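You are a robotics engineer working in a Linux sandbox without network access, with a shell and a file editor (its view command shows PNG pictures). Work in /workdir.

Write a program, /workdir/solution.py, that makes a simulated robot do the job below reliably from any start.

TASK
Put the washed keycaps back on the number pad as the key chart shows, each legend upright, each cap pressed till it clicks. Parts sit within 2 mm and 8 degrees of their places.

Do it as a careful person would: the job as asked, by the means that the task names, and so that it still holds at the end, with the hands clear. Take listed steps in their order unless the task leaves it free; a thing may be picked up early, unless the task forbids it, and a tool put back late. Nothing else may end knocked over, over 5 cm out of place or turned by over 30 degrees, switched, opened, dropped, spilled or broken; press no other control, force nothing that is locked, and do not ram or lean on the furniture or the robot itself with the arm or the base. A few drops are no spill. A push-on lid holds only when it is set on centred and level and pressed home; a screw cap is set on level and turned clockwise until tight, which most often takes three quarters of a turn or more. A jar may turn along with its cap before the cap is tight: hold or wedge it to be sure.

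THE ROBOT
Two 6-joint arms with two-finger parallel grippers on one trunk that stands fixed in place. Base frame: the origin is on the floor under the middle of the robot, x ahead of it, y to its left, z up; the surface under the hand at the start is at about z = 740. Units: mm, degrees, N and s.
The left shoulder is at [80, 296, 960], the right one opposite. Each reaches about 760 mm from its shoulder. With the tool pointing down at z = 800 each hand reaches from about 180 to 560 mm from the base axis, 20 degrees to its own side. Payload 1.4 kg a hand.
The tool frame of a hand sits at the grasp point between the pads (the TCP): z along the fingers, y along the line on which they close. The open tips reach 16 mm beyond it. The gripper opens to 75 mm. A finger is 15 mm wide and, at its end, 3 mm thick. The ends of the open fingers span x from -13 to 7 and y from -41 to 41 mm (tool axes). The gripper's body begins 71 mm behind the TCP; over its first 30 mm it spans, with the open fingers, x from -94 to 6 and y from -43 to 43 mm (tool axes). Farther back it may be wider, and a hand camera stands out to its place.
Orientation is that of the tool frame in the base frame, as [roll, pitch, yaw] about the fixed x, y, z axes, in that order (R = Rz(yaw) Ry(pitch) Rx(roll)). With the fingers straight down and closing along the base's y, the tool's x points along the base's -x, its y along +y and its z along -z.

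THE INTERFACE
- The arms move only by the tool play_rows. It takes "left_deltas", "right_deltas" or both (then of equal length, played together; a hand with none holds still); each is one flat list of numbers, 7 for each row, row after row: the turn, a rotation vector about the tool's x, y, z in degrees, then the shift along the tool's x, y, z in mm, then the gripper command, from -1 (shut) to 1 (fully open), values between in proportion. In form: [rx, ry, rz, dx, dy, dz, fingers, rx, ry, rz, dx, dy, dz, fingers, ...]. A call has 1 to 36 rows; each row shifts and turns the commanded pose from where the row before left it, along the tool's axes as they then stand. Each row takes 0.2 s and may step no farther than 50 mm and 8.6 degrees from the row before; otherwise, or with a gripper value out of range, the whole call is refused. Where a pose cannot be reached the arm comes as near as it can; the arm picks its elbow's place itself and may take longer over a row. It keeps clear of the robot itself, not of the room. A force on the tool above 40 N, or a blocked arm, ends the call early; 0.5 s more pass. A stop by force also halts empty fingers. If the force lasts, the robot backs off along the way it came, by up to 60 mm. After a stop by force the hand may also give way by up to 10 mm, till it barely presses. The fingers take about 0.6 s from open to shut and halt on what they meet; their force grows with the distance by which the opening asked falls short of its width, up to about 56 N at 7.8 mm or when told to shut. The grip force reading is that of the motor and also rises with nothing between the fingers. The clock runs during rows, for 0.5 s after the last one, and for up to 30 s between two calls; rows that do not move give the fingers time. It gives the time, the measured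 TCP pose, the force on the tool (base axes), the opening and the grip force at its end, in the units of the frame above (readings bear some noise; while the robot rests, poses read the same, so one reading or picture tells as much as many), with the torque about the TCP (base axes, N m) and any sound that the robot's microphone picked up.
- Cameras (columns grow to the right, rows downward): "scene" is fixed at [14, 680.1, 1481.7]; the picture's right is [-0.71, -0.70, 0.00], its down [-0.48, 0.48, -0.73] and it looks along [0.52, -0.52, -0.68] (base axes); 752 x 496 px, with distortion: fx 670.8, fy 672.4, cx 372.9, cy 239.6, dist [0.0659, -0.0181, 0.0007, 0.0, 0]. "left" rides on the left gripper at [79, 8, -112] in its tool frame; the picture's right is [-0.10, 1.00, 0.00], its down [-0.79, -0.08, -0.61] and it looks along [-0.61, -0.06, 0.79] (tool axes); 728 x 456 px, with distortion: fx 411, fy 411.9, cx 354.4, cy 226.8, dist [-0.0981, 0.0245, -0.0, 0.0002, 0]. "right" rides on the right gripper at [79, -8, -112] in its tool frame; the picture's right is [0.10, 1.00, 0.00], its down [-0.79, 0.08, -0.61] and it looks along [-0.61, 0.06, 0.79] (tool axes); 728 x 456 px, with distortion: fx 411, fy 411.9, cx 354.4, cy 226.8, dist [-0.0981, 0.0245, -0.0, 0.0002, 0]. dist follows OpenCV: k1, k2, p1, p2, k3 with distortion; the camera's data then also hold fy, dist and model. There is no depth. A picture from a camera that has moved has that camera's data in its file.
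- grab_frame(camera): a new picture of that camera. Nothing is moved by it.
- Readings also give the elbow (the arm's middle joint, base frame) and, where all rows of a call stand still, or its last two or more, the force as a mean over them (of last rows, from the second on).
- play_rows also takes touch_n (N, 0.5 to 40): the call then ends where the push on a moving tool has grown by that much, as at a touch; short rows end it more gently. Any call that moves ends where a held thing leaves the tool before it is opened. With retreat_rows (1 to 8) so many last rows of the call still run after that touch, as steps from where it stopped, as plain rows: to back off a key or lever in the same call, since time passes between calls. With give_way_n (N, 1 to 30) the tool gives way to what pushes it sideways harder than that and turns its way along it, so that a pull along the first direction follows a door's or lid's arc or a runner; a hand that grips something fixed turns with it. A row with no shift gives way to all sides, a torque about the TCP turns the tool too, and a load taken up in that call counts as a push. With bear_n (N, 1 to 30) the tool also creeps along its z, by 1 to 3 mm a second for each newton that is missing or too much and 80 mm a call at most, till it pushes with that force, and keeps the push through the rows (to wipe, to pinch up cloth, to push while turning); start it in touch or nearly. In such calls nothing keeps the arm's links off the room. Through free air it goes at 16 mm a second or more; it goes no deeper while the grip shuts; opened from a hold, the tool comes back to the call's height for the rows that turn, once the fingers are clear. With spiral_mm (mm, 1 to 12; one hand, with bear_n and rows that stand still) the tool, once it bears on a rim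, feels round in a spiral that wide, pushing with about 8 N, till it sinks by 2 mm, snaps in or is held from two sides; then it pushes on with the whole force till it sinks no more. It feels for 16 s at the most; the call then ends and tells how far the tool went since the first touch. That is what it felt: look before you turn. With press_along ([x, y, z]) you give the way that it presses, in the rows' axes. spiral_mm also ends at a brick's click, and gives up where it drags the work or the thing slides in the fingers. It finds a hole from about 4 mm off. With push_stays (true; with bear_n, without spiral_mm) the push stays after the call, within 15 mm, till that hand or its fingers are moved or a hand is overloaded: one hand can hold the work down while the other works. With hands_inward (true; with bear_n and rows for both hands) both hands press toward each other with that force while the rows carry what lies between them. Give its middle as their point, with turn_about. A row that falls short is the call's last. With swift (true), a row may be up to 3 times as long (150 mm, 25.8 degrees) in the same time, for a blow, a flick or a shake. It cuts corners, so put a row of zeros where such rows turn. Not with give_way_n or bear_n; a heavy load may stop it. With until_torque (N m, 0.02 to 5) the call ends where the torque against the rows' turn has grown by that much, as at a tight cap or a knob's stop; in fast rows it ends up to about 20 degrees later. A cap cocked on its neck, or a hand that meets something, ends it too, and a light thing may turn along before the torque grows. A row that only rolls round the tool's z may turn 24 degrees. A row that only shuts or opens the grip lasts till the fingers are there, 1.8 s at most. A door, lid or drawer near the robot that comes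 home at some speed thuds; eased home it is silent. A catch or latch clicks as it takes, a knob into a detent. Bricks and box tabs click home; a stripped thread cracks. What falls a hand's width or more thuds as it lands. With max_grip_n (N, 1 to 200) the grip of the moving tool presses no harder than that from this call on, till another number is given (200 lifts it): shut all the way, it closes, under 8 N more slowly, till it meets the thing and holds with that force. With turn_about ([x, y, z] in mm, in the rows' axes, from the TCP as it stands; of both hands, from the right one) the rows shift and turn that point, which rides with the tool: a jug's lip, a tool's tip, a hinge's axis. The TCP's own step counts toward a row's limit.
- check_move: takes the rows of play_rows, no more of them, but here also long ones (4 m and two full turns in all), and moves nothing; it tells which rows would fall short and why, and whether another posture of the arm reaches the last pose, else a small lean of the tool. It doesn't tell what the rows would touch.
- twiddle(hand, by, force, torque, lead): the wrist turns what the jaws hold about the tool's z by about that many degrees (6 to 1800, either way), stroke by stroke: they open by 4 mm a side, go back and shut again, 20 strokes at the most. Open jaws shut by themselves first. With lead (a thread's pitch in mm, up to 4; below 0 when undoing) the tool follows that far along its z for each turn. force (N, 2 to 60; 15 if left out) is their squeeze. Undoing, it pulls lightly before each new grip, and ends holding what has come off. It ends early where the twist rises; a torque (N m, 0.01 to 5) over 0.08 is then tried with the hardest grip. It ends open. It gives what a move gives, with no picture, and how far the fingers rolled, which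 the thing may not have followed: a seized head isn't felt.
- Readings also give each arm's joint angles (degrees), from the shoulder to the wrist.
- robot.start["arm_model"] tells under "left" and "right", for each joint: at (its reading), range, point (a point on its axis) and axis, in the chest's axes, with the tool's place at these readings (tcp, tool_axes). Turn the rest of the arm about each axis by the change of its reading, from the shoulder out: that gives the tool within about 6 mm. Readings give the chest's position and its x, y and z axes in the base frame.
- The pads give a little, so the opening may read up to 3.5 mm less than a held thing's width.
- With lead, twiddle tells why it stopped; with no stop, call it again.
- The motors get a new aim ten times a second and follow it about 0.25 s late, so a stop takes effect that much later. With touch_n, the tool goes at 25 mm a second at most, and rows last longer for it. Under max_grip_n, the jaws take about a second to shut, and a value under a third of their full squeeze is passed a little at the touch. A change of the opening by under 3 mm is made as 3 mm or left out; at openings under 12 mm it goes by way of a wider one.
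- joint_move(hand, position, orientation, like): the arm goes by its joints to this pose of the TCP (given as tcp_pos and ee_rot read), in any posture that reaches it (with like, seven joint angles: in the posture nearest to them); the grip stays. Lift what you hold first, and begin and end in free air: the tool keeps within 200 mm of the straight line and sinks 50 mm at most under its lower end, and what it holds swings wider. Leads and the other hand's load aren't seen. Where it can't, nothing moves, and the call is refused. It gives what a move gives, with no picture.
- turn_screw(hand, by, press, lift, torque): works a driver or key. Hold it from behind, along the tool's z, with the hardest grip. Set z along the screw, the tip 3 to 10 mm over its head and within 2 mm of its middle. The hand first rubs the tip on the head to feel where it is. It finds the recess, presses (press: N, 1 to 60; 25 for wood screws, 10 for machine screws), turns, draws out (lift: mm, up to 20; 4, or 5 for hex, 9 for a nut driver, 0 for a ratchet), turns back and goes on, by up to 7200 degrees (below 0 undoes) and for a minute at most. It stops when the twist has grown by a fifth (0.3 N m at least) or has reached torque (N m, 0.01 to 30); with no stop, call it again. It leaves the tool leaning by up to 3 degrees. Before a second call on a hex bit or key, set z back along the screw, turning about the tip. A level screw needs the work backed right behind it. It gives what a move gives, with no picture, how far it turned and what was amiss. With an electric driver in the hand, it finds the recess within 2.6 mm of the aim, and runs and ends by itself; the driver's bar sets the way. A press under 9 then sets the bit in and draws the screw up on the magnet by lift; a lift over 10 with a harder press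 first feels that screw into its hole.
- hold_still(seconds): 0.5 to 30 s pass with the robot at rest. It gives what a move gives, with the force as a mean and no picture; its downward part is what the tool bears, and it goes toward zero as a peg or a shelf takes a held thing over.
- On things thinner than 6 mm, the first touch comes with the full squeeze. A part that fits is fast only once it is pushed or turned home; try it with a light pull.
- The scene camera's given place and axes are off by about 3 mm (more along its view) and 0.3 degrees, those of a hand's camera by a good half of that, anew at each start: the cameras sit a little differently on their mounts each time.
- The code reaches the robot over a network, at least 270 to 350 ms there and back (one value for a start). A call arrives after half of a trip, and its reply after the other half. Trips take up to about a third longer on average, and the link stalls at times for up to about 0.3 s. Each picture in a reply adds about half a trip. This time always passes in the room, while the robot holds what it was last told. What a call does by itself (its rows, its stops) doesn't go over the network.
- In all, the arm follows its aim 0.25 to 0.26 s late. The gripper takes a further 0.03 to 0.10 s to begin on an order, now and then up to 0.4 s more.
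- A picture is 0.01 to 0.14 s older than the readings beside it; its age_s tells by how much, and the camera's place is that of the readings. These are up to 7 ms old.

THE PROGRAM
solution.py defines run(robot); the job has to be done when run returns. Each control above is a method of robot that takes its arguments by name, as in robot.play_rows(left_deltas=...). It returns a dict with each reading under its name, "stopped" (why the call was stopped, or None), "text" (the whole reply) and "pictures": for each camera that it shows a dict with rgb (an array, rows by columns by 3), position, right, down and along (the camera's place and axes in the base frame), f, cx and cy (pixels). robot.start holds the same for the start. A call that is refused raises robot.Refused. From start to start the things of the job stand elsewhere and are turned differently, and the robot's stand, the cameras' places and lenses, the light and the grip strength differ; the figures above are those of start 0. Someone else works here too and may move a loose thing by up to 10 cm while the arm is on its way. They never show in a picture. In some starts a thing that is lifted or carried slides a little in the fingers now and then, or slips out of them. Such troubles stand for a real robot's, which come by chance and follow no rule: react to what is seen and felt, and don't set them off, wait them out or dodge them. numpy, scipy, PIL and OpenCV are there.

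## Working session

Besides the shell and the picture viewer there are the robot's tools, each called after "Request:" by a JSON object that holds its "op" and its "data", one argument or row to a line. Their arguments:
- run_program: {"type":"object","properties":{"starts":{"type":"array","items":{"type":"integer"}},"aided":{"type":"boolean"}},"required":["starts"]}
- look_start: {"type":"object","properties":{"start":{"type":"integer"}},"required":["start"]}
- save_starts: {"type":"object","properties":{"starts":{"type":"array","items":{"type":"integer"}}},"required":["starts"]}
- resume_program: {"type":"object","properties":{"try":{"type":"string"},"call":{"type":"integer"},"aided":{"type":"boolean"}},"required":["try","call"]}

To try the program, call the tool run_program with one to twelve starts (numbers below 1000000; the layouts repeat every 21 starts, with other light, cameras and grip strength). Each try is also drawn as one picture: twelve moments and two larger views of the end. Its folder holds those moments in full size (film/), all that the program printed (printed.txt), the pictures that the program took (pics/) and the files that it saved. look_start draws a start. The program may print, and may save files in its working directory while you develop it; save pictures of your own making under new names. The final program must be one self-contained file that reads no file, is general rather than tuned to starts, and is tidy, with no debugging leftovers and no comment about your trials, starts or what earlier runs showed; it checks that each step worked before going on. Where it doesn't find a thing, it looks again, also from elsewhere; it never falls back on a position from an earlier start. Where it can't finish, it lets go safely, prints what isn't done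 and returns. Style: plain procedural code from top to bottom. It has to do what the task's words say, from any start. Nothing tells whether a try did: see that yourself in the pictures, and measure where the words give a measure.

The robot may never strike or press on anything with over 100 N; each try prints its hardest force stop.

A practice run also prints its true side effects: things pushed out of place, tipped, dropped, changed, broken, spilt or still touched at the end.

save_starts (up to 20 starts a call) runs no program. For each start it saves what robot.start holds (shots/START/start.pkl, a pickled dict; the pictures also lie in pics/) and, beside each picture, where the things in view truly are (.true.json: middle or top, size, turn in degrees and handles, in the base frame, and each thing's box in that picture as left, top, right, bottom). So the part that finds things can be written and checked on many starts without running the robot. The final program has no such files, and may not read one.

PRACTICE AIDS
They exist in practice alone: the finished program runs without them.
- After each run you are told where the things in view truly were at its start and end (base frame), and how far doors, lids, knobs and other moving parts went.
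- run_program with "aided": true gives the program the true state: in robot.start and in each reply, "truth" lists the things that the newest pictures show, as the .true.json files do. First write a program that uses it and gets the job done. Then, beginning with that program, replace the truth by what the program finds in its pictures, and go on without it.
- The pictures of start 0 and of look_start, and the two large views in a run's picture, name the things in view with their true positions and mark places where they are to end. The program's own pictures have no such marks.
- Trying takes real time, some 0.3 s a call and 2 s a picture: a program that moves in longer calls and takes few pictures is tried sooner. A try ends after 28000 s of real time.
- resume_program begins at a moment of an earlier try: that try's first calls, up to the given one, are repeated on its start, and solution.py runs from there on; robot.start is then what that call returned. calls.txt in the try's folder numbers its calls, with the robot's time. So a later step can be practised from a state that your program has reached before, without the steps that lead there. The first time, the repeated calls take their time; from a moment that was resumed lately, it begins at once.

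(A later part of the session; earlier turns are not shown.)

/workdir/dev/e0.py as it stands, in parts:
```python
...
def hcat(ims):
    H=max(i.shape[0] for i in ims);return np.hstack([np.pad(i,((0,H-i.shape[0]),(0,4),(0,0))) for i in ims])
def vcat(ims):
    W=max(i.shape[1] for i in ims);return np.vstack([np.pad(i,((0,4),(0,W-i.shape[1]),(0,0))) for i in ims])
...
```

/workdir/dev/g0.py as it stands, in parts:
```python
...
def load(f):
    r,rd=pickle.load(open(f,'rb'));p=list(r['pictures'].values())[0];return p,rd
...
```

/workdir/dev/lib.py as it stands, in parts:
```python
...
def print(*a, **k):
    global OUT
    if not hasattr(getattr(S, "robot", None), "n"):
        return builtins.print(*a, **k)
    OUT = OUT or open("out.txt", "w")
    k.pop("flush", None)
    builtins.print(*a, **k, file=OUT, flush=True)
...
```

```bash
cd /workdir && cat src/e_legend.py src/f_world.py src/g_plan.py
```

```text
# ---------------------------------------------------------------- reading legends

# Each legend as pen strokes, in tenths of a millimetre to the right of and above the cap's middle.
STROKES = {
    "Num": "-49,-15 -49,18 -26,-15 -26,18 | -13,9 -12,-12 -5,-14 4,-13 4,9 | 18,-15 19,8 33,7 33,-15 | 33,7 47,8 49,-15",
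    "/": "-5,-33 10,38",
    "*": "-2,15 -2,28 | -17,18 -2,15 12,18 | -11,2 -2,15 7,2",
    "-": "-28,15 30,15",
    "+": "-27,9 29,9 | 1,-21 1,38",
    ".": "0,-28 0,-30",
    "Enter": "-34,14 -51,14 -51,-13 -34,-13 | -51,1 -36,1 | -22,-14 -22,5 -6,5 -6,-14 | 7,12 7,-14 "
             "| 32,-12 20,-12 20,4 32,4 35,-3 20,-3 | 46,-13 46,6 51,7",
    "0": "0,33 13,28 19,10 19,-10 13,-28 0,-33 -13,-28 -19,-10 -19,10 -13,28 0,33",
    "1": "-15,24 3,33 3,-31 | -16,-31 21,-31",
    "2": "-19,21 -9,31 5,31 17,22 13,6 -14,-19 -21,-32 19,-32",
    "3": "-18,23 -9,32 10,31 19,19 9,1 -2,1 | 9,1 20,-16 14,-30 -7,-33 -20,-22",
    "4": "13,-32 13,32 5,29 -25,-17 22,-17",
    "5": "17,33 -15,33 -17,2 3,7 17,3 22,-16 12,-30 -6,-32 -19,-23",
    "6": "16,25 2,33 -13,27 -20,6 -16,-25 -1,-33 16,-28 19,-8 11,3 -3,4 -20,-5 | -25,-50 25,-50",
    "7": "-19,32 22,32 0,-8 -6,-33",
    "8": "0,2 13,7 19,21 9,33 -9,33 -19,21 -13,7 0,2 15,-4 21,-19 11,-32 -11,-32 -21,-19 -15,-4 0,2",
    "9": "-19,-24 -6,-32 12,-27 20,-2 14,27 0,34 -17,29 -21,9 -11,-4 8,-3 19,8 | -25,-50 25,-50"}
KEYS = list(CHART)
UNLIKELY = 40.0


def drawn_legend(key):
    """A key's legend at four pixels to the millimetre."""
    ink = np.zeros((560, 560), np.uint8)
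    for stroke in STROKES[key].split("|"):
        points = np.array([point.split(",") for point in stroke.split()], int) * (4, -4) + 280
        cv2.polylines(ink, [points], False, 255, 30 if key in ("Num", "Enter", "*") else 46)
    ink = cv2.resize(ink, (56, 56), interpolation=cv2.INTER_AREA).astype(np.float32)
    return (ink + ink[::-1, ::-1]) / 2 if key == "0" else ink


LEGENDS = {key: drawn_legend(key) for key in KEYS}


def read_legend(picture, T, kind):
    """For each key and quarter turn of the cap at T: how unlikely it is that the picture shows that legend."""
    steps = (23.5 - np.arange(48)) / 4
    points = apply(T, np.dstack([*np.meshgrid(steps, steps, indexing="ij"), np.full((48, 48), CAP_HEIGHT)]))
    face = sampled(picture, picture["rgb"].mean(2), points) * (-1 if colour_of(kind) == LIGHT else 1)
    face -= cv2.GaussianBlur(face, (0, 0), 12)
    pixels = project(picture, points)
    spread = np.c_[pixels[24, 25] - pixels[24, 24], pixels[25, 24] - pixels[24, 24]]
    offsets = np.dstack(np.meshgrid(*[np.arange(-8, 9)] * 2))
    blur = np.exp(-0.5 * np.square(offsets @ spread.T / 0.8).sum(2)).astype(np.float32)
    worth = min(abs(np.linalg.det(spread)) * 150, 60)
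    off_centre = np.square(offsets[4:-4, 4:-4]).sum(2) * 0.35
    doubt = np.full((len(KEYS), 4), np.inf)
    for i, key in enumerate(KEYS):
        for quarter in range(4):
            if colour_of(key) == colour_of(kind) and (np.roll(extra_size(key), quarter) == extra_size(kind)).all():
                legend = cv2.filter2D(np.rot90(LEGENDS[key], quarter), -1, blur)
                legend -= cv2.GaussianBlur(legend, (0, 0), 12)
                match = np.maximum(cv2.matchTemplate(legend, face, cv2.TM_CCOEFF_NORMED), 0)
                doubt[i, quarter] = (worth * np.log(1.02 - match ** 2) + off_centre).min()
    return np.minimum(doubt - doubt.min(), UNLIKELY)


# ---------------------------------------------------------------- keeping track of the things

CELL = 2.5
MAP = np.dstack(np.meshgrid(np.arange(50, 950, CELL), np.arange(-600, 750, CELL), TABLE_Z, indexing="ij"))
COARSE = MAP[::6, ::6]


def in_view(picture, points, hidden=None):
    """The share of these points, given in the camera's frame, that the picture shows."""
    shown = np.ones(picture["rgb"].shape[:2]) if hidden is None else ~hidden
    return sampled(picture, shown, points.reshape(1, -1, 3)).mean()


def see_pad(hand, picture, front):
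    """Fit the pad where it is expected or, failing that, wherever it is. Gives its pose in the camera's frame."""
    model, T = pad_model(S.seated), inv(camera_pose(hand)) @ pad_pose()
    good = lambda seen: seen.share > 0.7 and seen.count > 200
    if S.pad_found:
        shown = in_view(picture, apply(T, [seat(key)[:3, 3] for key in KEYS]), outline_mask(picture, joined(front)[0]))
        if shown < 0.3 or T[2, 3] > 420:
            return None
        seen = fit(picture, slid(picture, T, model, front, 30), model, front, (3, 3, 3, 8, 8, 8))
        print("      pad %.2f %d shown %.1f" % (seen.share, seen.count, shown), difference(camera_pose(hand) @ seen.T, pad_pose()))  #DEV
        if good(seen):
            S.doubt[PAD_STATE, PAD_STATE] += np.diag(np.square([0.3, 0.3, 0.15]))
            learn(hand, seen, on_pad=True)
            return seen.T
        if shown < 0.7:
            return None
    seen = search_pad(hand, picture, front)
    print("      search %.2f %d" % (seen.share, seen.count), six(camera_pose(hand) @ seen.T))  #DEV
    if not good(seen):
        return None
    T = camera_pose(hand) @ seen.T
    S.state[PAD_STATE], S.pad_found = (T[0, 3], T[1, 3], yaw_of(T)), True
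    S.doubt[PAD_STATE, PAD_STATE] += np.diag(np.square([50, 50, 20]))
    learn(hand, seen, on_pad=True)
    return seen.T


def add_reading(cap, picture, T, hidden):
    """Read the legend of a cap that stands at T in the camera's frame, if its top is in plain view."""
    face = apply(T, [(x, y, CAP_HEIGHT) for x in (-5, 0, 5) for y in (-5, 0, 5)])
    if in_view(picture, face, hidden) > 0.99:
        total = np.minimum(cap.doubt, 0.75 * UNLIKELY) + read_legend(picture, T, cap.kind)
        cap.doubt = total - total.min()


def lose(cap, T):
    """Forget a cap, and mark the mat around T for a new search."""
    print("   LOSE", getattr(cap, "key", None), T[:3, 3])  #DEV
    S.caps = [other for other in S.caps if other is not cap]
    S.unknown[norm(COARSE[..., :2] - T[:2, 3], axis=2) < 130] = 3


def note_cap(hand, picture, seen, hidden):
    """Enter a fitted cap in the list of loose caps."""
    T, distance = camera_pose(hand) @ seen.T, norm(seen.T[:3, 3]) + (0 if seen.whole else 300)
    cap = min(S.caps, key=lambda cap: norm(cap.T[:2, 3] - T[:2, 3]), default=None)
    if cap is not None and norm(cap.T[:2, 3] - T[:2, 3]) < 22:
        twist = wrap(yaw_of(T) - yaw_of(cap.T), 180 if extra_size(cap.kind).any() else 90)
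        if seen.kind != cap.kind or abs(twist) > 20:
            if distance > max(cap.distance, 220):
                return
            S.caps = [other for other in S.caps if other is not cap]
            cap = None
    else:
        cap = None
    if cap is None:
        doubt = np.array([[10.0 * (colour_of(key) != colour_of(seen.kind))] * 4 for key in KEYS])
        cap, twist = SimpleNamespace(T=T, kind=seen.kind, doubt=doubt, distance=np.inf, handled=0), 0
        S.caps.append(cap)
    yaw = yaw_of(cap.T) + twist
    if distance < cap.distance + 60 or distance < 220:
        cap.T, cap.distance = flat(*T[:2, 3], yaw), distance
    cap.seen = seen.T @ flat(0, 0, round(wrap(yaw - yaw_of(T)) / 90) * 90, 0)
    if seen.whole:
        add_reading(cap, picture, cap.seen, hidden)


def see_caps(hand, picture, front):
    """Find the loose caps in a picture, and forget those whose places are bare."""
    found, to_camera = find_caps(hand, picture, front), inv(camera_pose(hand))
    hidden = outline_mask(picture, joined(front)[0])
    for cap in S.caps:
        cap.seen, T, model = None, to_camera @ cap.T, cap_model(cap.kind)
        near = [seen for seen in found if norm(seen.T[:3, 3] - T[:3, 3]) < 22]
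        if cap.distance > 450 or T[2, 3] > 250 or any(seen.whole for seen in near):
            continue
        if in_view(picture, apply(T, model[0][0, 4:])) > 0.99:
            others = front + [placed(to_camera @ other.T, cap_model(other.kind)) for other in S.caps
                              if other is not cap and norm(other.T - cap.T) < 60]
            seen = fit(picture, slid(picture, T, model, others, 18), model, others, (1.5, 1.5, 6, 4, 4, 4), (4, 3, 2, 2))
            if seen.share > 0.75 and seen.count > 25:
                seen.kind, seen.whole = cap.kind, True
                found = [other for other in found if not any(other is same for same in near)] + [seen]
    for seen in found:
        if seen.whole and seen.share > 0.8:
            learn(hand, seen)
    for seen in found:
        note_cap(hand, picture, seen, hidden)
    bare, to_camera = ~picture["things"] & ~hidden, inv(camera_pose(hand))
    around = block((0, 0), 7, 4, 0, CAP_HEIGHT)
    for cap in list(S.caps):
        if cap.seen is None and in_view(picture, apply(to_camera @ cap.T, around), ~bare) > 0.95:
            lose(cap, cap.T)
    points = apply(to_camera, MAP)
    S.bare |= (sampled(picture, bare, points) > 0.99) & (points[..., 2] < 600)


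def see_held(hand, picture):
    """Measure how the cap sits between the fingers, and read its legend."""
    cap, front = S.held, [own_gripper(hand)]
    model, T = cap_model(cap.kind), inv(cap.grip @ S.mount[hand])
    seen = fit(picture, slid(picture, T, model, front, 9), model, front, (5, 5, 5, 2, 2, 2))
    print("      held %.2f %d" % (seen.share, seen.count), six(cap.grip @ S.mount[hand] @ seen.T), "tip", apply(inv(S.mount[hand] @ seen.T), TIP))  #DEV
    cap.seen = seen.T if seen.share > 0.6 else None
    if cap.seen is not None:
        cap.grip = inv(S.mount[hand] @ seen.T)
        add_reading(cap, picture, seen.T, outline_mask(picture, front[0][0]))


def look(hand):
    """Take a picture and bring all that is known up to date."""
    picture = snapshot(hand)
    if S.reading[hand + "_width"] > 70:
        calibrate(hand, picture)
    front = [own_gripper(hand)]
    if S.held is not None:
        see_held(hand, picture)
        front.append(placed(inv(S.held.grip @ S.mount[hand]), cap_model(S.held.kind)))
    S.pad_seen = see_pad(hand, picture, front)
    if S.pad_found:
        front.append(placed(inv(camera_pose(hand)) @ pad_pose(), pad_model(S.seated)))
    see_caps(hand, picture, front)
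    return picture


def name_caps():
    """Give each cap, loose or held, the key that fits best with all the legends read."""
    caps = S.caps + ([] if S.held is None else [S.held])
    keys = [key for key in KEYS if key not in S.seated]
    for cap in caps:
        cap.key = None
    if caps and keys:
        doubts = [[cap.doubt[KEYS.index(key)].min() + cap.distance / 200 for key in keys] for cap in caps]
        for i, j in zip(*linear_sum_assignment(doubts)):
            caps[i].key = keys[j]


def upright_turns(cap):
    """The turns about its own axis after which the cap's frame may point to the top of its legend."""
    doubt = cap.doubt[KEYS.index(cap.key)]
    return [90 * quarter for quarter in np.argsort(doubt) if doubt[quarter] < doubt.min() + 6]


def is_sure(cap):
    others = [cap.doubt[i].min() for i, key in enumerate(KEYS) if key != cap.key and key not in S.seated]
    turns = upright_turns(cap)
    return (cap.doubt[KEYS.index(cap.key)].min() + 12 < min(others, default=UNLIKELY)
            and (len(turns) == 1 or cap.key in ("0", "/", "+", "-")))


# ---------------------------------------------------------------- planning

JOINT_LOW = np.array([-100, -60, 24, -82, 25, -112])
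JOINT_HIGH = np.array([100, 112, 165, 82, 155, 112])
GRIP_HEIGHT = 9.0
WALL = 1000


def cells(points):
    return np.clip(((points[..., :2] - MAP[0, 0, :2]) / CELL).round().astype(int), 0, np.array(MAP.shape[:2]) - 1)


def obstacles(margin, without=None):
    """A map of how high things stand on the table. Wide areas at the back where no mat was seen count as walls."""
    heights, pad = np.zeros(MAP.shape[:2], np.float32), pad_pose()
    unseen = ~S.bare & (MAP[..., 0] > 600) & (norm(MAP - pad[:3, 3], axis=2) > 80)
    walls = cv2.morphologyEx(unseen.astype(np.uint8), cv2.MORPH_OPEN, np.ones((25, 25), np.uint8))
    solids = [apply(cap.T, cap_model(cap.kind)[0][0]) for cap in S.caps if cap is not without]
    solids += [apply(pad, block((5, 0), (63, 47), (63, 47), 0, PLATE_Z)),
               apply(pad, block((0, 0), (48, 38), (48, 38), 0, SEAT_Z + CAP_HEIGHT))]
    for solid in solids:
        cv2.fillConvexPoly(heights, cells(solid[:4])[:, ::-1].astype(np.int32), solid[4, 2] - TABLE_Z)
    disc = lambda radius: cv2.getStructuringElement(cv2.MORPH_ELLIPSE, (2 * round(radius / CELL) + 1,) * 2)
    return cv2.dilate(heights, disc(margin)), cv2.dilate(walls, disc(12))


def along_edges(solids):
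    solids = np.asarray(solids)
    parts = np.linspace(0, 1, 6)[:, None, None, None]
    return (solids[:, EDGES[:, 0]] * parts + solids[:, EDGES[:, 1]] * (1 - parts)).reshape(-1, 3)


def hand_points(hand, opening):
    """Points on the fingers, the gripper's body, the wrist and the camera, in the tool frame."""
    return along_edges([*gripper_model(opening)[0], block((-44, 0), 36, 36, -190, -85),
                        apply(pose(MOUNT[hand]), block((0, 0), 23, 23, -25, 2))])


def clearance(points, room):
    """How far the lowest of these points stays above what is under it. The wall at the back leans away."""
    heights, walls = room
    above = points[:, 2] - TABLE_Z
    if walls[tuple(cells(points - np.outer(above, (0.25, 0, 0))).T)].any():
        return -WALL
    return (above - heights[tuple(cells(points).T)]).min()


def strain(hand, T):
    """How awkward the arm's posture is with the tool at T; infinite where it cannot get there."""
    q = inverse(hand, T)
    if (q > JOINT_LOW - 15).all() and (q < JOINT_HIGH + 15).all():
        q = joints_for(hand, T)
    if (q < JOINT_LOW).any() or (q > JOINT_HIGH).any():
        return np.inf
    return (q[5] / 90) ** 2 + ((q[4] - 90) / 45) ** 2 + (max(55 - q[2], 0) / 12) ** 2 + (max(abs(q[3]) - 60, 0) / 20) ** 2


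def wide_opening(cap, turned):
    return 35 + 2 * extra_size(cap.kind)[int(turned % 180 == 0)]


def seating_grips(key):
    """The hands and tilts with which a cap can be set on this key's stem, and the strain of each."""
    grips = {(hand, tilt): strain(hand, pad_pose() @ seat(key) @ grip_pose(tilt, 0, GRIP_HEIGHT)) + abs(tilt - 28) / 10
             for hand in HANDS for tilt in (20, 24, 28, 32, 36)}
    return {grip: cost for grip, cost in grips.items() if cost < np.inf}


def grasps(cap, T, room, choices):
    """Those of the choices of hand, turn and tilt by which the cap, standing at T, can be taken; easiest first."""
    found = []
    for (hand, turned, tilt), cost in choices.items():
        grip = flat(0, 0, turned, 0) @ grip_pose(tilt, 0, GRIP_HEIGHT)
        cost += strain(hand, T @ grip)
        if cost < np.inf and clearance(apply(T @ grip, hand_points(hand, wide_opening(cap, turned))), room) > 4:
            found.append(SimpleNamespace(cost=cost, hand=hand, turned=turned, tilt=tilt, grip=grip))
    return sorted(found, key=lambda grasp: grasp.cost)


def direct_choices(cap):
    return {(hand, turned, tilt): cost for (hand, tilt), cost in seating_grips(cap.key).items()
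            for turned in upright_turns(cap)}


def set_down_place(cap, hand, grip, room):
    """A free place and turn for a cap held with this grip, from which it can best be taken to its stem."""
    seating = seating_grips(cap.key)
    if not seating:
        return np.inf, None
    placer, tilt = min(seating, key=seating.get)
    turned = upright_turns(cap)[0]
    next_grip = flat(0, 0, turned, 0) @ grip_pose(tilt, 0, GRIP_HEIGHT)
    free = cv2.distanceTransform((room[0] == 0).astype(np.uint8), cv2.DIST_L2, 3) * CELL
    spots = [(x, y) for x in range(330, 500, 30) for y in range(-120, 440, 30)]
    way = lambda spot: (norm(spot - cap.T[:2, 3]) + norm(spot - pad_pose()[:2, 3])) / 200
    wide = lambda spot: free[tuple(cells(spot))] - extra_size(cap.kind).max()
    options = []
    for spot in np.array(spots, float):
        for yaw in range(0, 360, 20) if wide(spot) > 20 else ():
            T = flat(*spot, yaw)
            q, then = inverse(hand, T @ grip), inverse(placer, T @ next_grip)
            if (q > JOINT_LOW + 5).all() and (q < JOINT_HIGH - 5).all():
                beyond = np.maximum(JOINT_LOW + 10 - then, then - JOINT_HIGH + 10).max()
                options.append(((q[5] / 90) ** 2 + (then[5] / 90) ** 2 + (max(60 - min(q[2], then[2]), 0) / 12) ** 2
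                                + way(spot) + max(35 - wide(spot), 0) / 8 + (10 if beyond > 0 else 0), T))
    best = np.inf, None
    for cost, T in sorted(options, key=lambda option: option[0])[:150]:
        if cost > best[0]:
            break
        if strain(hand, T @ grip) < np.inf and clearance(apply(T @ grip, hand_points(hand, 54)), room) > 2:
            cost += 0 if grasps(cap, T, room, {(placer, turned, tilt): 0}) else 10
            best = min(best, (cost, T), key=lambda option: option[0])
    return best


def best_grasp(cap):
    """The grasp that takes the cap straight to its stem or, failing that, to a better place on the mat."""
    room = obstacles(4, cap)
    options = grasps(cap, cap.T, room, direct_choices(cap))[:1]
    if options and options[0].cost < 6:
        return options[0]
    for hand in HANDS:
        for turned in (0, 90, 180, 270):
            choices = {(hand, turned, tilt): 3 + abs(tilt - 22) / 15 for tilt in (12, 20, 28, 35, 41, 45, 48)}
            for grasp in grasps(cap, cap.T, room, choices)[:1]:
                grasp.cost += set_down_place(cap, hand, grasp.grip, room)[0]
                options.append(grasp)
    return min((grasp for grasp in options if grasp.cost < np.inf), key=lambda grasp: grasp.cost, default=None)


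def way_to(hand, T):
    """Joint angles that lead to a pose over all obstacles, drawing the hand in where the wall is near."""
    ends, (heights, walls) = [S.goal[hand], joints_for(hand, T)], obstacles(14)
    room = np.maximum(heights, CAP_HEIGHT), walls
    points = hand_points(hand, S.opening[hand] or S.reading[hand + "_width"])
    if S.held is not None:
        points = np.r_[points, along_edges(apply(inv(S.held.grip), cap_model(S.held.kind)[0]))]
    for radius in (np.inf, 540, 470, 400):
        stops = list(ends)
        for q in ends:
            tool = pose_at(hand, q)
            out = (tool[:3, 3] - arm_base(hand)) * (1, 1, 0)
            if norm(out) > radius:
                stops.insert(-1, joints_for(hand, shift(*out * (radius / norm(out) - 1)) @ tool))
        path = stops[:1]
        for start, end in zip(stops, stops[1:]):
            path += eased(start, end, int((abs(end - start) / (4, 4, 5, 5, 6, 7)).max()) + 2)
        gaps = np.array([clearance(apply(pose_at(hand, q), points), room) for q in path])
        if gaps[1:-1].min() > -WALL:
            break
    lifts = maximum_filter1d(np.where(gaps > -WALL, np.maximum(12 - gaps, 0), 0), 5)
    path = [q + (0, lift / forward(hand, q)[1][5, 1], 0, 0, 0, 0) for q, lift in zip(path, lifts)]
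    return path + ends[1:]


def travel(hand, T, opening=None):
    """Bring a hand to a pose, with the other one out of the way."""
    for other in set(HANDS) - {hand} - S.parked:
        park(other)
    play(hand, way_to(hand, T), opening)


def over_table(hand, heading, radius, tilt, height):
    return flat(*arm_base(hand)[:2], heading) @ shift(radius, 0, 0) @ grip_pose(tilt, 0, height)


def park(hand):
    play(hand, way_to(hand, over_table(hand, 35 if hand == "left" else -35, 280, 0, 200)))
    S.parked.add(hand)
```

```bash
cd /workdir && cat src/h_act.py src/z_dev.py dev/r1.py dev/off.py dev/sh.py
```

```text
# ---------------------------------------------------------------- searching the table

def search_area():
    reach = np.min([norm((COARSE - arm_base(hand))[..., :2], axis=2) for hand in HANDS], axis=0)
    return 1.0 * ((reach < 760) & (COARSE[..., 0] > 220) & (abs(COARSE[..., 1] - 80) < 500))


def survey_views():
    """Poses from which to look over the table, and how well each shows each part of it."""
    views = []
    for hand in HANDS:
        picture, mount = S.robot.start["pictures"][hand], pose(MOUNT[hand])
        shown = ~outline_mask(picture, apply(inv(mount), gripper_model(75)[0]), 15)
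        shown = np.pad(shown[20:-20, 20:-20], 20)
        for inward in range(-24, 41, 8):
            for radius, tilt in ((280, -15), (400, -5), (485, 14), (500, 28)):
                T = over_table(hand, -inward if hand == "left" else inward, radius, tilt, 115)
                points = apply(inv(T @ mount), COARSE)
                sharpness = np.clip((470 - norm(points, axis=2)) / 200, 0, 1)
                views.append(SimpleNamespace(hand=hand, T=T, shows=sampled(picture, shown, points) * sharpness))
    return views


def look_from(view):
    travel(view.hand, view.T, 75)
    look(view.hand)
    S.unknown *= 1 - 0.85 * view.shows


def look_at(hand, place):
    """Look from where this hand sees a place on the table best."""
    near = norm(COARSE[..., :2] - place, axis=2) < 90
    look_from(max((view for view in S.views if view.hand == hand), key=lambda view: view.shows[near].sum()))


def explore():
    """Look where most is still unknown; False if no view would show much."""
    def worth(view):
        return (view.shows * S.unknown).sum() * (0.6 if view.hand in S.parked else 1)

    view = max(S.views, key=lambda view: worth(view) / (1 + norm(view.T[:3, 3] - S.read[view.hand][:3, 3]) / 800))
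    print("EXPLORE", view.hand, view.T[:3, 3], "worth %.0f" % worth(view), "caps", len(S.caps))  #DEV
    if worth(view) < 12:
        return False
    look_from(view)
    return True


def survey():
    """Find the pad with both hands' cameras, and then all the caps."""
    look_at("left", (480, 100))
    while not S.pad_found and explore():
        pass
    if not S.pad_found:
        return
    look_at("right", pad_pose()[:2, 3])
    while sum(cap.distance < 450 for cap in S.caps) < len(KEYS) and explore():
        pass


# ---------------------------------------------------------------- handling a cap

def holding(hand):
    """Is the cap still between the fingers? If not, open them and have it looked for."""
    if S.held is not None and S.reading[hand + "_width"] < 9:
        print("   DROPPED", S.held.key)  #DEV
        lose(S.held, tool_pose(hand))
        S.held = None
        play(hand, [S.goal[hand]], 35)
    return S.held is not None


def is_listed(cap):
    return any(other is cap for other in S.caps)


def hover_over(cap):
    """Look at a cap from just above until it is clear how to take it. Gives that grasp."""
    grasp = best_grasp(cap)
    for _ in range(3):
        if grasp is None:
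            return None
        print("  hover", cap.key, grasp.hand, grasp.turned, grasp.tilt, "cost %.1f" % grasp.cost, cap.T[:2, 3], "yaw %.0f" % yaw_of(cap.T))  #DEV
        travel(grasp.hand, shift(0, 0, 32) @ cap.T @ grasp.grip, wide_opening(cap, grasp.turned))
        key, turns = cap.key, upright_turns(cap)
        look(grasp.hand)
        name_caps()
        if not is_listed(cap) or cap.seen is None or cap.key != key:
            return None
        if set(turns) == set(upright_turns(cap)) and grasps(cap, cap.T, obstacles(3, cap), {(grasp.hand, grasp.turned, grasp.tilt): 0}):
            return grasp
        grasp = best_grasp(cap)
    return None


def pick(cap):
    """Take a cap from the mat and measure how it is held. Gives the hand that holds it."""
    grasp = hover_over(cap)
    if grasp is None:
        return None
    hand, along = grasp.hand, flat(0, 0, -grasp.turned, 0)
    for attempt in range(5):
        settle(hand, cap.T @ grasp.grip, 14)
        look(hand)
        if not is_listed(cap) or cap.seen is None:
            break
        grip = inv(cap.seen) @ inv(S.mount[hand])
        ahead, aside, height = apply(along @ grip, TIP)
        twist = difference(along @ grip, along @ grasp.grip)[:3]
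        print("  at cap", np.array([ahead, aside, height]), twist)  #DEV
        slack = 1 + 0.25 * attempt
        if abs(ahead) < 2 * slack and abs(aside) < 3 * slack and abs(height - GRIP_HEIGHT) < 1.4 * slack and norm(twist[::2]) < 4 * slack:
            play(hand, [S.goal[hand]] * 2, 0, max_grip_n=25)
            S.caps = [other for other in S.caps if other is not cap]
            S.held, cap.grip = cap, shift(*(along[:3, :3].T @ (0, -aside, -1))) @ grip
            cap.handled += 1
            break
    rise(hand, 30)
    if not holding(hand):
        return None
    look(hand)
    name_caps()
    return hand


def let_go(hand, opening):
    ease_off(hand)
    play(hand, [S.goal[hand]] * 3, opening)
    S.held = None
    rise(hand, 32)


def set_down(hand):
    """Stand the held cap on a free place of the mat, turned so that it can be taken to its stem."""
    cap = S.held
    cap.T = tool_pose(hand) @ inv(cap.grip)
    for attempt in range(3):
        place = set_down_place(cap, hand, cap.grip, obstacles(4))[1]
        if place is None:
            place = flat(*cap.T[:2, 3], yaw_of(cap.T))
        print("  set down", cap.key, hand, place[:2, 3], "yaw %.0f" % yaw_of(place))  #DEV
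        travel(hand, shift(0, 0, 26) @ place @ cap.grip)
        if not holding(hand):
            return
        look(hand)
        if all(norm((other.T - place)[:2, 3]) > 30 for other in S.caps):
            break
    T = place @ cap.grip
    settle(hand, shift(0, 0, 6) @ T, 12)
    push(hand, T, (-3, 0, 3, 6, 8, 8))
    if holding(hand):
        let_go(hand, S.reading[hand + "_width"] + 18)
        cap.T, cap.distance = place, 200
        S.caps.append(cap)
        look(hand)


def can_seat(hand):
    """If the held cap is known for sure and held so that this hand can seat it, turn its frame upright."""
    cap = S.held
    if cap.key is None or cap.seen is None or not is_sure(cap):
        return False
    for turned in upright_turns(cap):
        grip = flat(0, 0, -turned, 0) @ cap.grip
        ahead, _, height = apply(grip, TIP)
        if abs(wrap(yaw_of(grip) - 180)) < 20 and abs(ahead) < 5 and 5 < height < 11.5 and strain(hand, pad_pose() @ seat(cap.key) @ grip) < np.inf:
            cap.grip, cap.kind, cap.doubt = grip, cap.key, np.roll(cap.doubt, -turned // 90, axis=1)
            return True
    return False


def off_seat(hand):
    """Look, and tell how the held cap is turned and shifted from its seat."""
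    look(hand)
    if S.pad_seen is None or S.held.seen is None:
        return None
    off = six(inv(S.pad_seen @ seat(S.held.key)) @ S.held.seen)
    print("  off seat", off, "F", S.reading[hand + "_force"], true_of_key(S.held.key))  #DEV
    return off


def seat_cap(hand):
    """Set the held cap on its stem and press it till it clicks. The cap stays in the hand if that fails."""
    cap = S.held
    above = lambda height: pad_pose() @ shift(0, 0, height) @ seat(cap.key) @ cap.grip
    travel(hand, above(26))
    if not holding(hand):
        return
    look(hand)
    for attempt in range(6):
        if not can_seat(hand):
            return
        settle(hand, above(14), 10)
        off = off_seat(hand) if holding(hand) else None
        if off is None or norm(off[3:5]) > 1.3 + 0.3 * attempt or norm(off[:3]) > 4 + attempt:
            if not holding(hand):
                return
            continue
        clicked = "snap" in push(hand, above(0), (-11, -8, -6, -4, -2, 0, 3, 6, 9, 9))
        off = off_seat(hand) if holding(hand) else None
        if clicked or off is not None and norm(off[3:5]) < 2 and off[5] < 2.6:
            T = above(0)
            for depth in (20, 30, 40, 50):
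                if not clicked:
                    clicked = "snap" in push(hand, T, (depth - 7, depth - 3, depth, depth))
            print("  clicked", clicked)  #DEV
            let_go(hand, S.reading[hand + "_width"] + 3.3)
            S.seated.add(cap.key)
            picture = look(hand)
            check_seat(hand, picture, cap.key)
            return
        if not holding(hand):
            return
        ease_off(hand)
        rise(hand, 24)


def check_seat(hand, picture, key):
    """How a seated cap is turned and shifted from its seat."""
    if S.pad_seen is None:
        return None
    others = [own_gripper(hand), placed(S.pad_seen, pad_model(S.seated - {key}))]
    seen = fit(picture, S.pad_seen @ seat(key), cap_model(key), others, (1, 1, 4, 1.5, 1.5, 1), (4, 3, 2, 2))
    doubt = read_legend(picture, seen.T, key)
    print("  SEATED", key, "%.2f %d" % (seen.share, seen.count), six(inv(S.pad_seen @ seat(key)) @ seen.T), "legend", doubt[KEYS.index(key)], true_of_key(key))  #DEV


# ---------------------------------------------------------------- the job

ORDER = ("-", "*", "/", "Num", "+", "9", "8", "7", "6", "5", "4", "Enter", "3", "2", "1", ".", "0")


def next_cap():
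    """The first cap in order that can be taken, searching for those that are missing."""
    for key in ORDER:
        while key not in S.seated:
            name_caps()
            cap = next((cap for cap in S.caps if cap.key == key), None)
            if cap is not None and S.misses[key] < 6 and best_grasp(cap) is not None:
                return cap
            if not explore():
                break
    return None


def work():
    S.misses = {key: 0 for key in KEYS}
    survey()
    searches = 0
    while S.pad_found and len(S.seated) < len(KEYS) and searches < 2:
        checkpoint()  #DEV
        cap = next_cap()
        if cap is None:
            S.unknown, searches = search_area(), searches + 1
            continue
        S.misses[cap.key] += 1
        print("CAP", cap.key, "time %.0f" % S.reading["time_s"], true_of_key(cap.key))  #DEV
        hand = pick(cap)
        if hand is not None and can_seat(hand):
            seat_cap(hand)
        if S.held is not None:
            set_down(hand)
        if len(S.seated) >= STOP_AFTER:  #DEV
            break  #DEV


DEBUG = True
import pickle, time, copy
np.set_printoptions(precision=2, suppress=True, linewidth=200)
LOG = []
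class Counter:
    def __init__(self, robot, n=0, start=None):
        self.r, self.n, self.Refused, self.truth = robot, n, robot.Refused, robot.start.get("truth")
        self.start = dict(start or {}, **robot.start)
        if start: self.start.update({k: start[k] for k in ("arm_model", "chest position", "pictures")})
    def __getattr__(self, name):
        def call(**k):
            self.n += 1
            r = getattr(self.r, name)(**k)
            if r.get("truth"): self.truth = r["truth"]
            return r
        return call
def true_of(word):
    return [(t["name"][:-7], t.get("centre"), t.get("yaw"), {k: v for k, v in t.items() if k not in ("name", "centre", "yaw", "size", "box")}) for t in S.robot.truth or [] if word in t["name"]]
def trace(hand, n):
    r = S.reading
    extra = [l for l in r["text"].split("\n") if not l.startswith(("left", "right", "chest", "time_s"))]
    print("   #%d t %.0f %s %2d rows p" % (S.robot.n, r["time_s"], hand[0], n), r[hand + "_tcp_pos"], "aim-q", S.aim_joints[hand] - S.joints[hand], "F", r[hand + "_force"], "w", r[hand + "_width"], r[hand + "_finger_force"], extra or "", flush=True)
def keep(hand, picture, reply, tag=""):
    picture["n"] = len(LOG)
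    LOG.append(dict(h=hand, pic=dict(reply["pictures"][hand], marks=picture.setdefault("marks", [])), call=S.robot.n, truth=reply.get("truth"), tag=tag, r={k: v for k, v in S.reading.items() if k not in ("pictures", "truth")}, state=S.state.copy(), mount=S.mount[hand].copy(), aim=dict(S.aim_joints), seated=set(S.seated), read=S.read[hand], q=S.joints[hand]))
def plain_start():
    return {k: v for k, v in S.robot.start.items() if k not in ("truth",)}
def dump():
    pickle.dump((plain_start(), LOG), open("log.pkl", "wb"))
def checkpoint():
    d = {k: v for k, v in vars(S).items() if k != "robot"}
    d["reading"] = {k: v for k, v in S.reading.items() if k not in ("pictures", "truth")}
    pickle.dump((plain_start(), d), open("ck%d.pkl" % S.robot.n, "wb"))
    print("checkpoint", S.robot.n, flush=True)
def restore(robot, folder, n):
    start, d = pickle.load(open("/workdir/runs/%s/ck%d.pkl" % (folder, n), "rb"))
    vars(S).update(d)
    S.robot = Counter(robot, n, start)
import builtins
OUT = None
def print(*a, **k):
    global OUT
    if not hasattr(getattr(S, "robot", None), "n"):
        return builtins.print(*a, **k)
    OUT = OUT or open("out.txt", "w")
    k.pop("flush", None)
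    builtins.print(*a, **k, file=OUT, flush=True)
np.set_printoptions(legacy="1.25")
STOP_AFTER = 99
NAMES = dict(zip("0123456789", "zero one two three four five six seven eight nine".split()), **{"Num": "num", "/": "slash", "*": "star", "-": "minus", "+": "plus", "Enter": "enter", ".": "point"})
def true_of_key(key):
    return [(t["centre"], t["yaw"], t["tilt"], t["foot_top_z"]) for t in S.robot.truth or [] if "keycap" in t["name"] and (NAMES.get(key, "?") in t["name"] or key == "." and "dot" in t["name"])]
STOP_AFTER = 3
def run(robot):
    try:
        begin(Counter(robot))
        for hand in HANDS:
            calibrate(hand, developed(robot.start["pictures"][hand]))
        work()
        for hand in HANDS:
            if hand not in S.parked: park(hand)
    finally:
        dump()
import pickle,sys,time,json,numpy as np,cv2
from types import SimpleNamespace as NS
from lib import *
from e0 import hcat,vcat,kname as _k
def kname(n):
    k=_k(n);return {'num':'Num','enter':'Enter'}.get(k,k)
def load_start(s):
    d=pickle.load(open(f'/workdir/shots/{s}/start.pkl','rb'));begin(NS(start=d));S.seated=set();return d
def truth(s):
    th={}
    for c in ['scene','left','right']:
        for t in json.load(open(f'/workdir/shots/{s}/pics/000_{c}.true.json'))['things']:
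            if t['name'].endswith('keycap'):th[kname(t['name'])]=t
    return th
def fl(p):
    p=developed(p);p.pop('marks',None);return p
def marks(p,sc=2,box=None,gamma=1):
    im=cv2.resize((255*np.clip(p['rgb'][:,:,::-1]/255,0,1)**gamma).astype('u1'),None,fx=sc,fy=sc,interpolation=cv2.INTER_CUBIC)
    for u,g in p.get('marks',[]):
        for a,o in zip(((u+.5)*sc-.5).round().astype(int),g):cv2.circle(im,tuple(a),0 if sc<3 else 1,(0,255,255) if o else (255,0,255),-1)
    if box is not None:im=im[int(box[1]*sc):int(box[3]*sc),int(box[0]*sc):int(box[2]*sc)]
    return im
def load_run(run):
    st,log=pickle.load(open(f'/workdir/runs/{run}/log.pkl','rb'));begin(NS(start=st));return log
def use(d):
    h=d['h'];S.reading=d['r'];S.state=d['state'].copy();S.mount[h]=d['mount'];S.read[h]=d['read'];S.joints[h]=d['q'];S.seated=set(d['seated']);return h,fl(d['pic'])
from off import *
# sh.py rundir cols scale x0,y0,x1,y1 idx...
st,log=pickle.load(open(sys.argv[1]+'/log.pkl','rb'));cols=int(sys.argv[2]);sc=float(sys.argv[3]);box=[int(v) for v in sys.argv[4].split(',')];ims=[]
for a in sys.argv[5:]:
    raw=a.endswith('r');a=a.rstrip('r')
    d=[x for x in log if x['call']==int(a[1:])][0] if a[0]=='c' else log[int(a)]
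    p=dict(d['pic'])
    if raw:p.pop('marks',None)
    im=marks(p,sc,box,.75);cv2.putText(im,'%s c%d %s'%(a,d['call'],d['tag']),(3,14),0,.45,(255,255,255));ims.append(im)
while len(ims)%cols:ims.append(ims[0]*0)
cv2.imwrite('dev/v.png',vcat([hcat(ims[i:i+cols]) for i in range(0,len(ims),cols)]))
```

```bash
cd /workdir && ls runs && ls dev && grep -n "held\|at cap\|off seat\|SEATED\|CAP \|clicked" runs/016_start1/out.txt | cut -c1-170 | head -70
```

```text
002_start1
003_start0
004_start0
005_start0
006_start0
006_start1
007_start0
008_start0
009_start0
010_start0
011_start0
012_start0
013_start0
014_start14
014_start15
014_start3
015_start14
015_start15
015_start3
015_start7
016_start1
017_start1
Ts.pkl
W.pkl
a1.py
a2.py
a3.py
a4.py
a5.py
a6.py
base0.py
build.sh
det.pkl
e0.py
ex.py
f1.py
f2.py
f3.py
fing.pkl
g0.py
g1.py
g2.py
g3.py
g4.py
g5.py
g6.py
g7.py
g8.py
k1.py
k2.py
kin0.py
l1.py
l2.py
l3.py
l4.py
lib.py
m.pkl
m0.png
m1.png
m14.png
m15.png
means.pkl
mont.py
mt3.png
off.py
p1.py
p2.py
p3.py
p4.py
pad.pkl
plot.py
plotlib.py
q.pkl
r1.py
s2.png
s7.png
sh.py
sum.py
t1.py
t2.py
t3.py
t4.py
t5.py
t6.py
t7.py
v.png
w1.py
x1.py
x2.py
x3.py
x4.py
xl.py
48:CAP - time 106 [([539.0, 288.0, 746.0], 176.0, 0, [740.0, 752.0])]
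56:  at cap [ 2.44 -5.48  4.45] [-0.14 -0.07  0.4 ]
60:  at cap [-0.85 -1.93  7.15] [ 1.08 -0.02  0.84]
64:  at cap [-0.42 -1.19  9.32] [ 0.09  0.29 -2.14]
67:      held 0.91 48 [-0.02 -3.67  0.41 -0.07  0.04  2.34] tip [0.45 0.38 5.96]
70:      held 0.81 43 [-0.66 -0.28 -0.52 -0.4  -0.09  0.17] tip [0.04 0.48 5.8 ]
74:      held 0.52 27 [ 0.23  7.37  1.22 -0.75 -0.27 -2.47] tip [-0.25  0.78  8.3 ]
78:      held 0.40 21 [ 2.   -1.18  0.09 -1.59 -0.15 -2.15] tip [1.79 0.9  7.88]
87:CAP - time 157 [([422.0, 92.0, 746.0], -110.0, 0, [740.0, 752.0])]
94:  at cap [-0.25 -1.19 11.71] [-0.5  -0.36 -0.34]
97:  at cap [-2.01 -0.61  7.22] [-0.27  0.26 -0.43]
100:  at cap [-1.39 -0.42  8.92] [-0.22 -0.07 -0.64]
103:      held 0.64 34 [ 2.56  0.12 -0.42  0.28 -0.21  1.09] tip [-1.69  0.5   6.81]
106:      held 0.54 28 [ 1.54  3.35  0.27 -1.1  -0.04 -2.18] tip [-1.11  0.78  8.92]
110:      held 0.89 48 [ 0.53 -0.86 -0.24 -0.46  0.16  0.46] tip [-1.13  0.39  6.36]
119:CAP - time 197 [([420.0, 92.0, 746.0], -131.0, 0, [740.0, 752.0])]
126:  at cap [ 0.68  0.14 12.01] [ 0.01 -0.67 -0.52]
130:  at cap [-3.28 -0.65  8.8 ] [ 0.04  0.12 -0.1 ]
134:  at cap [-1.22 -0.53  9.11] [-0.26 -0.32 -0.48]
137:      held 0.88 51 [-1.94 -1.13 -1.53 -0.88 -0.63  0.61] tip [-0.2   0.37  7.52]
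140:      held 0.50 21 [-2.12 -1.04 -1.13  2.35  0.17  2.93] tip [-2.47 -0.02  4.64]
144:      held 0.89 42 [-1.41  1.71 -0.99 -0.45  0.06  0.05] tip [0.02 0.13 7.48]
153:CAP - time 237 [([421.0, 91.0, 746.0], -130.0, 0, [740.0, 752.0])]
160:  at cap [ 1.61  0.83 11.27] [ 0.42 -0.48 -0.12]
164:  at cap [-0.21 -0.69 11.15] [-0.23 -0.64 -1.17]
168:  at cap [ 1.31 -1.08  8.89] [ 0.09 -0.44  1.76]
171:      held 0.87 45 [ 1.54  0.56  2.54  0.13 -0.35  1.67] tip [1.14 0.47 6.21]
174:      held 0.57 30 [ 2.9   0.64  1.18 -1.3   0.06 -2.32] tip [2.36 0.79 8.53]
178:      held 0.52 28 [-0.51 -3.55 -0.34 -0.31 -0.04  0.74] tip [1.78 0.47 5.37]
187:CAP - time 277 [([424.0, 90.0, 746.0], -109.0, 0, [740.0, 752.0])]
193:  at cap [ 0.34  0.19 10.43] [-0.45 -0.53 -1.58]
196:  at cap [ 1.4  -0.08  8.66] [ 0.51 -0.4   1.95]
199:      held 0.70 37 [-2.21 -1.89 -0.31 -0.47 -0.35  0.27] tip [2.11 0.08 7.33]
202:      held 0.73 37 [-1.07  0.97  1.63 -0.45  0.15 -0.25] tip [ 2.43 -0.28  7.61]
206:      held 0.60 28 [-0.58  0.09 -0.47  2.34 -0.06  2.62] tip [ 0.08 -0.27  4.99]
210:      held 0.91 50 [ 2.11  2.89 -1.53  0.07 -0.23 -0.11] tip [1.96 0.29 7.83]
219:CAP - time 317 [([422.0, 89.0, 746.0], -127.0, 0, [740.0, 752.0])]
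226:  at cap [-0.42  1.94  8.65] [-0.06 -0.18 -0.84]
229:      held 0.80 40 [-1.95 -0.9   2.46 -0.05 -0.24  1.21] tip [-0.27  0.04  6.46]
232:      held 0.94 46 [-3.88 -4.51 -4.11 -0.42 -0.19  1.05] tip [ 0.57 -0.12  5.38]
236:      held 0.79 41 [ 1.07  5.    1.09 -0.38  0.01 -0.71] tip [ 0.42 -0.03  6.15]
238:  off seat [ 0.99  4.9   1.07  0.3   1.16 14.79] F [0.2, 0.3, 3.5] [([562.0, 72.0, 785.0], -89.0, 5, [778.0, 792.0])]
241:      held 0.69 35 [-0.24  1.05 -0.84 -0.48  0.12  0.46] tip [ 0.8  -0.16  5.71]
243:  off seat [-0.48  0.85 -0.66  2.25 -1.02 16.37] F [0.6, -0.1, 2.5] [([564.0, 70.0, 787.0], -92.0, 2, [780.0, 793.0])]
246:      held 0.74 37 [ 0.08  0.13  0.04 -0.43 -0.01  0.34] tip [ 1.21 -0.15  5.38]
248:  off seat [ 0.23  0.75  0.12 -0.01  1.32  9.42] F [2.9, -1.2, 1.5] [([562.0, 73.0, 779.0], -91.0, 2, [773.0, 786.0])]
250:      held 0.69 38 [ 2.61 -3.55  2.72 -2.23 -0.04 -1.92] tip [3.89 0.05 7.07]
252:  off seat [ 2.68 -3.42  2.69 -3.17 -0.11 -3.62] F [1.2, -0.8, 5.3] [([561.0, 72.0, 768.0], -91.0, 3, [762.0, 775.0])]
257:      held 0.54 32 [ 1.42 -3.79 -1.11 -1.16  0.13  0.75] tip [5.45 0.18 5.97]
261:      held 0.71 36 [-0.63  3.2  -0.13  1.8   0.3   2.13] tip [ 1.81 -0.3   5.05]
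295:CAP * time 419 [([357.0, 375.0, 746.0], 168.0, 0, [740.0, 752.0])]
302:  at cap [-2.61 -1.06  8.39] [-0.6   0.05 -0.99]
305:  at cap [-0.11 -0.86  9.38] [-0.18 -0.16  0.74]
308:      held 0.83 45 [ 3.96  0.17  4.25 -0.34 -0.17  1.94] tip [0.24 0.6  6.41]
312:      held 0.81 44 [ 0.88 -0.03 -0.16 -0.55  0.25  0.46] tip [0.79 0.45 5.95]
320:CAP * time 459 [([454.0, 241.0, 746.0], -141.0, 0, [740.0, 752.0])]
328:  at cap [-1.06  1.79 11.39] [1.3  0.17 1.84]
333:  at cap [-1.58  0.16  8.71] [ 1.46 -0.06 -0.59]
336:      held 0.98 47 [ 0.16  1.55  1.7  -0.26 -0.16  1.65] tip [0.15 1.75 6.06]
339:      held 0.94 45 [ 0.17  0.55  0.02 -0.45  0.06  0.18] tip [-1.35  0.11  5.87]
343:      held 0.90 45 [-0.64 -4.89 -0.65 -0.68 -0.07  1.2 ] tip [-0.27  0.12  4.71]
345:  off seat [-0.72 -4.91 -0.77 -0.02  0.4  16.86] F [-1.1, 1.5, 3.0] [([562.0, 91.0, 786.0], -90.0, 1, [780.0, 792.0])]
348:      held 0.83 38 [ 0.22  7.63 -0.56  0.06 -0.14 -1.37] tip [-1.13  0.27  5.97]
358:CAP * time 504 [([424.0, 147.0, 746.0], -110.0, 0, [740.0, 752.0])]
366:  at cap [-0.65  1.68  9.02] [ 0.41 -0.07  0.01]
369:      held 0.63 33 [-0.63 -0.06 -0.05 -0.5  -0.2   1.21] tip [0.5  0.77 6.81]
371:      held 0.73 38 [ 0.95 -2.01  0.05 -0.52  0.3   0.9 ] tip [-0.04  0.3   5.92]
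375:      held 0.77 40 [ 0.14  4.42  0.39 -0.32  0.02 -0.73] tip [-0.24  0.3   6.65]
377:  off seat [ 0.49  4.37  0.23 -0.51 -1.98 14.78] F [-0.9, 0.5, 2.6] [([562.0, 89.0, 785.0], -89.0, 3, [778.0, 792.0])]
380:      held 0.70 40 [ -1.32 -11.62  -1.4   -0.65   0.21   2.05] tip [1.33 0.01 4.42]
```

View /workdir/start0/pics/000_scene.png

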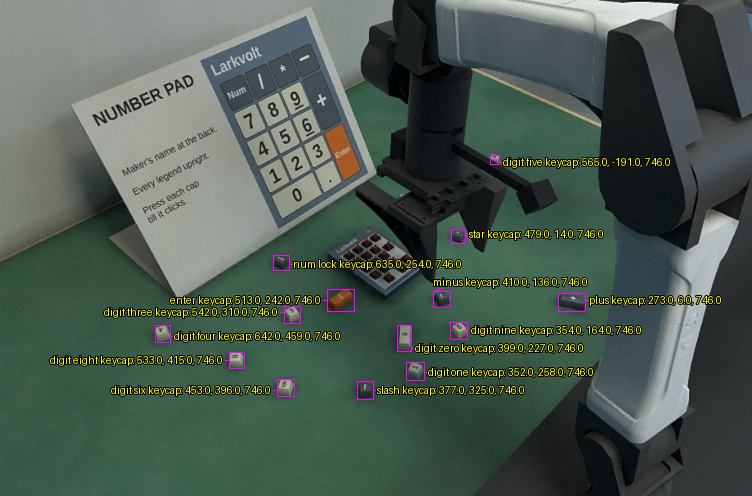

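```bash
cd /workdir && cat > dev/q1.py <<'E'
from off import *
ims=[]
for s in range(20):
    d=pickle.load(open(f'/workdir/shots/{s}/start.pkl','rb'))
    p=d['pictures']['scene']
    th=json.load(open(f'/workdir/shots/{s}/pics/000_scene.true.json'))['things']
    c=[t for t in th if 'chart' in t['name']]
    im=p['rgb'][:,:,::-1]
    if c:
        b=[int(v) for v in c[0]['box']]; im=im[max(b[1],0):b[3],max(b[0],0):b[2]]
    else: im=im[:330,:480]
    ims.append(cv2.resize(im,(240,170),interpolation=cv2.INTER_AREA))
cv2.imwrite('dev/v.png',vcat([hcat(ims[i:i+5]) for i in range(0,20,5)]))
E
rm -f dev/v.png; python3 dev/q1.py; cp dev/v.png dev/v2.png; python3 dev/sh.py runs/016_start1 3 2 250,190,490,400 c26r c28r c30r c33r c36r c38r 2>&1 | tail -1; python3 - <<'E'
import pickle
st,log=pickle.load(open('/workdir/runs/016_start1/log.pkl','rb'))
print([d['call'] for d in log][:60])
E
```

```text
IndexError: list index out of range
[3, 6, 8, 10, 12, 15, 17, 19, 21, 23, 25, 27, 30, 32, 34, 36, 38, 41, 43, 45, 47, 49, 51, 54, 56, 58, 60, 66, 68, 70, 72, 74, 77, 79, 81, 87, 89, 91, 93, 95, 98, 100, 102, 108, 110, 112, 114, 116, 119, 121, 123, 129, 131, 133, 135, 138, 140, 142, 144, 150]
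```

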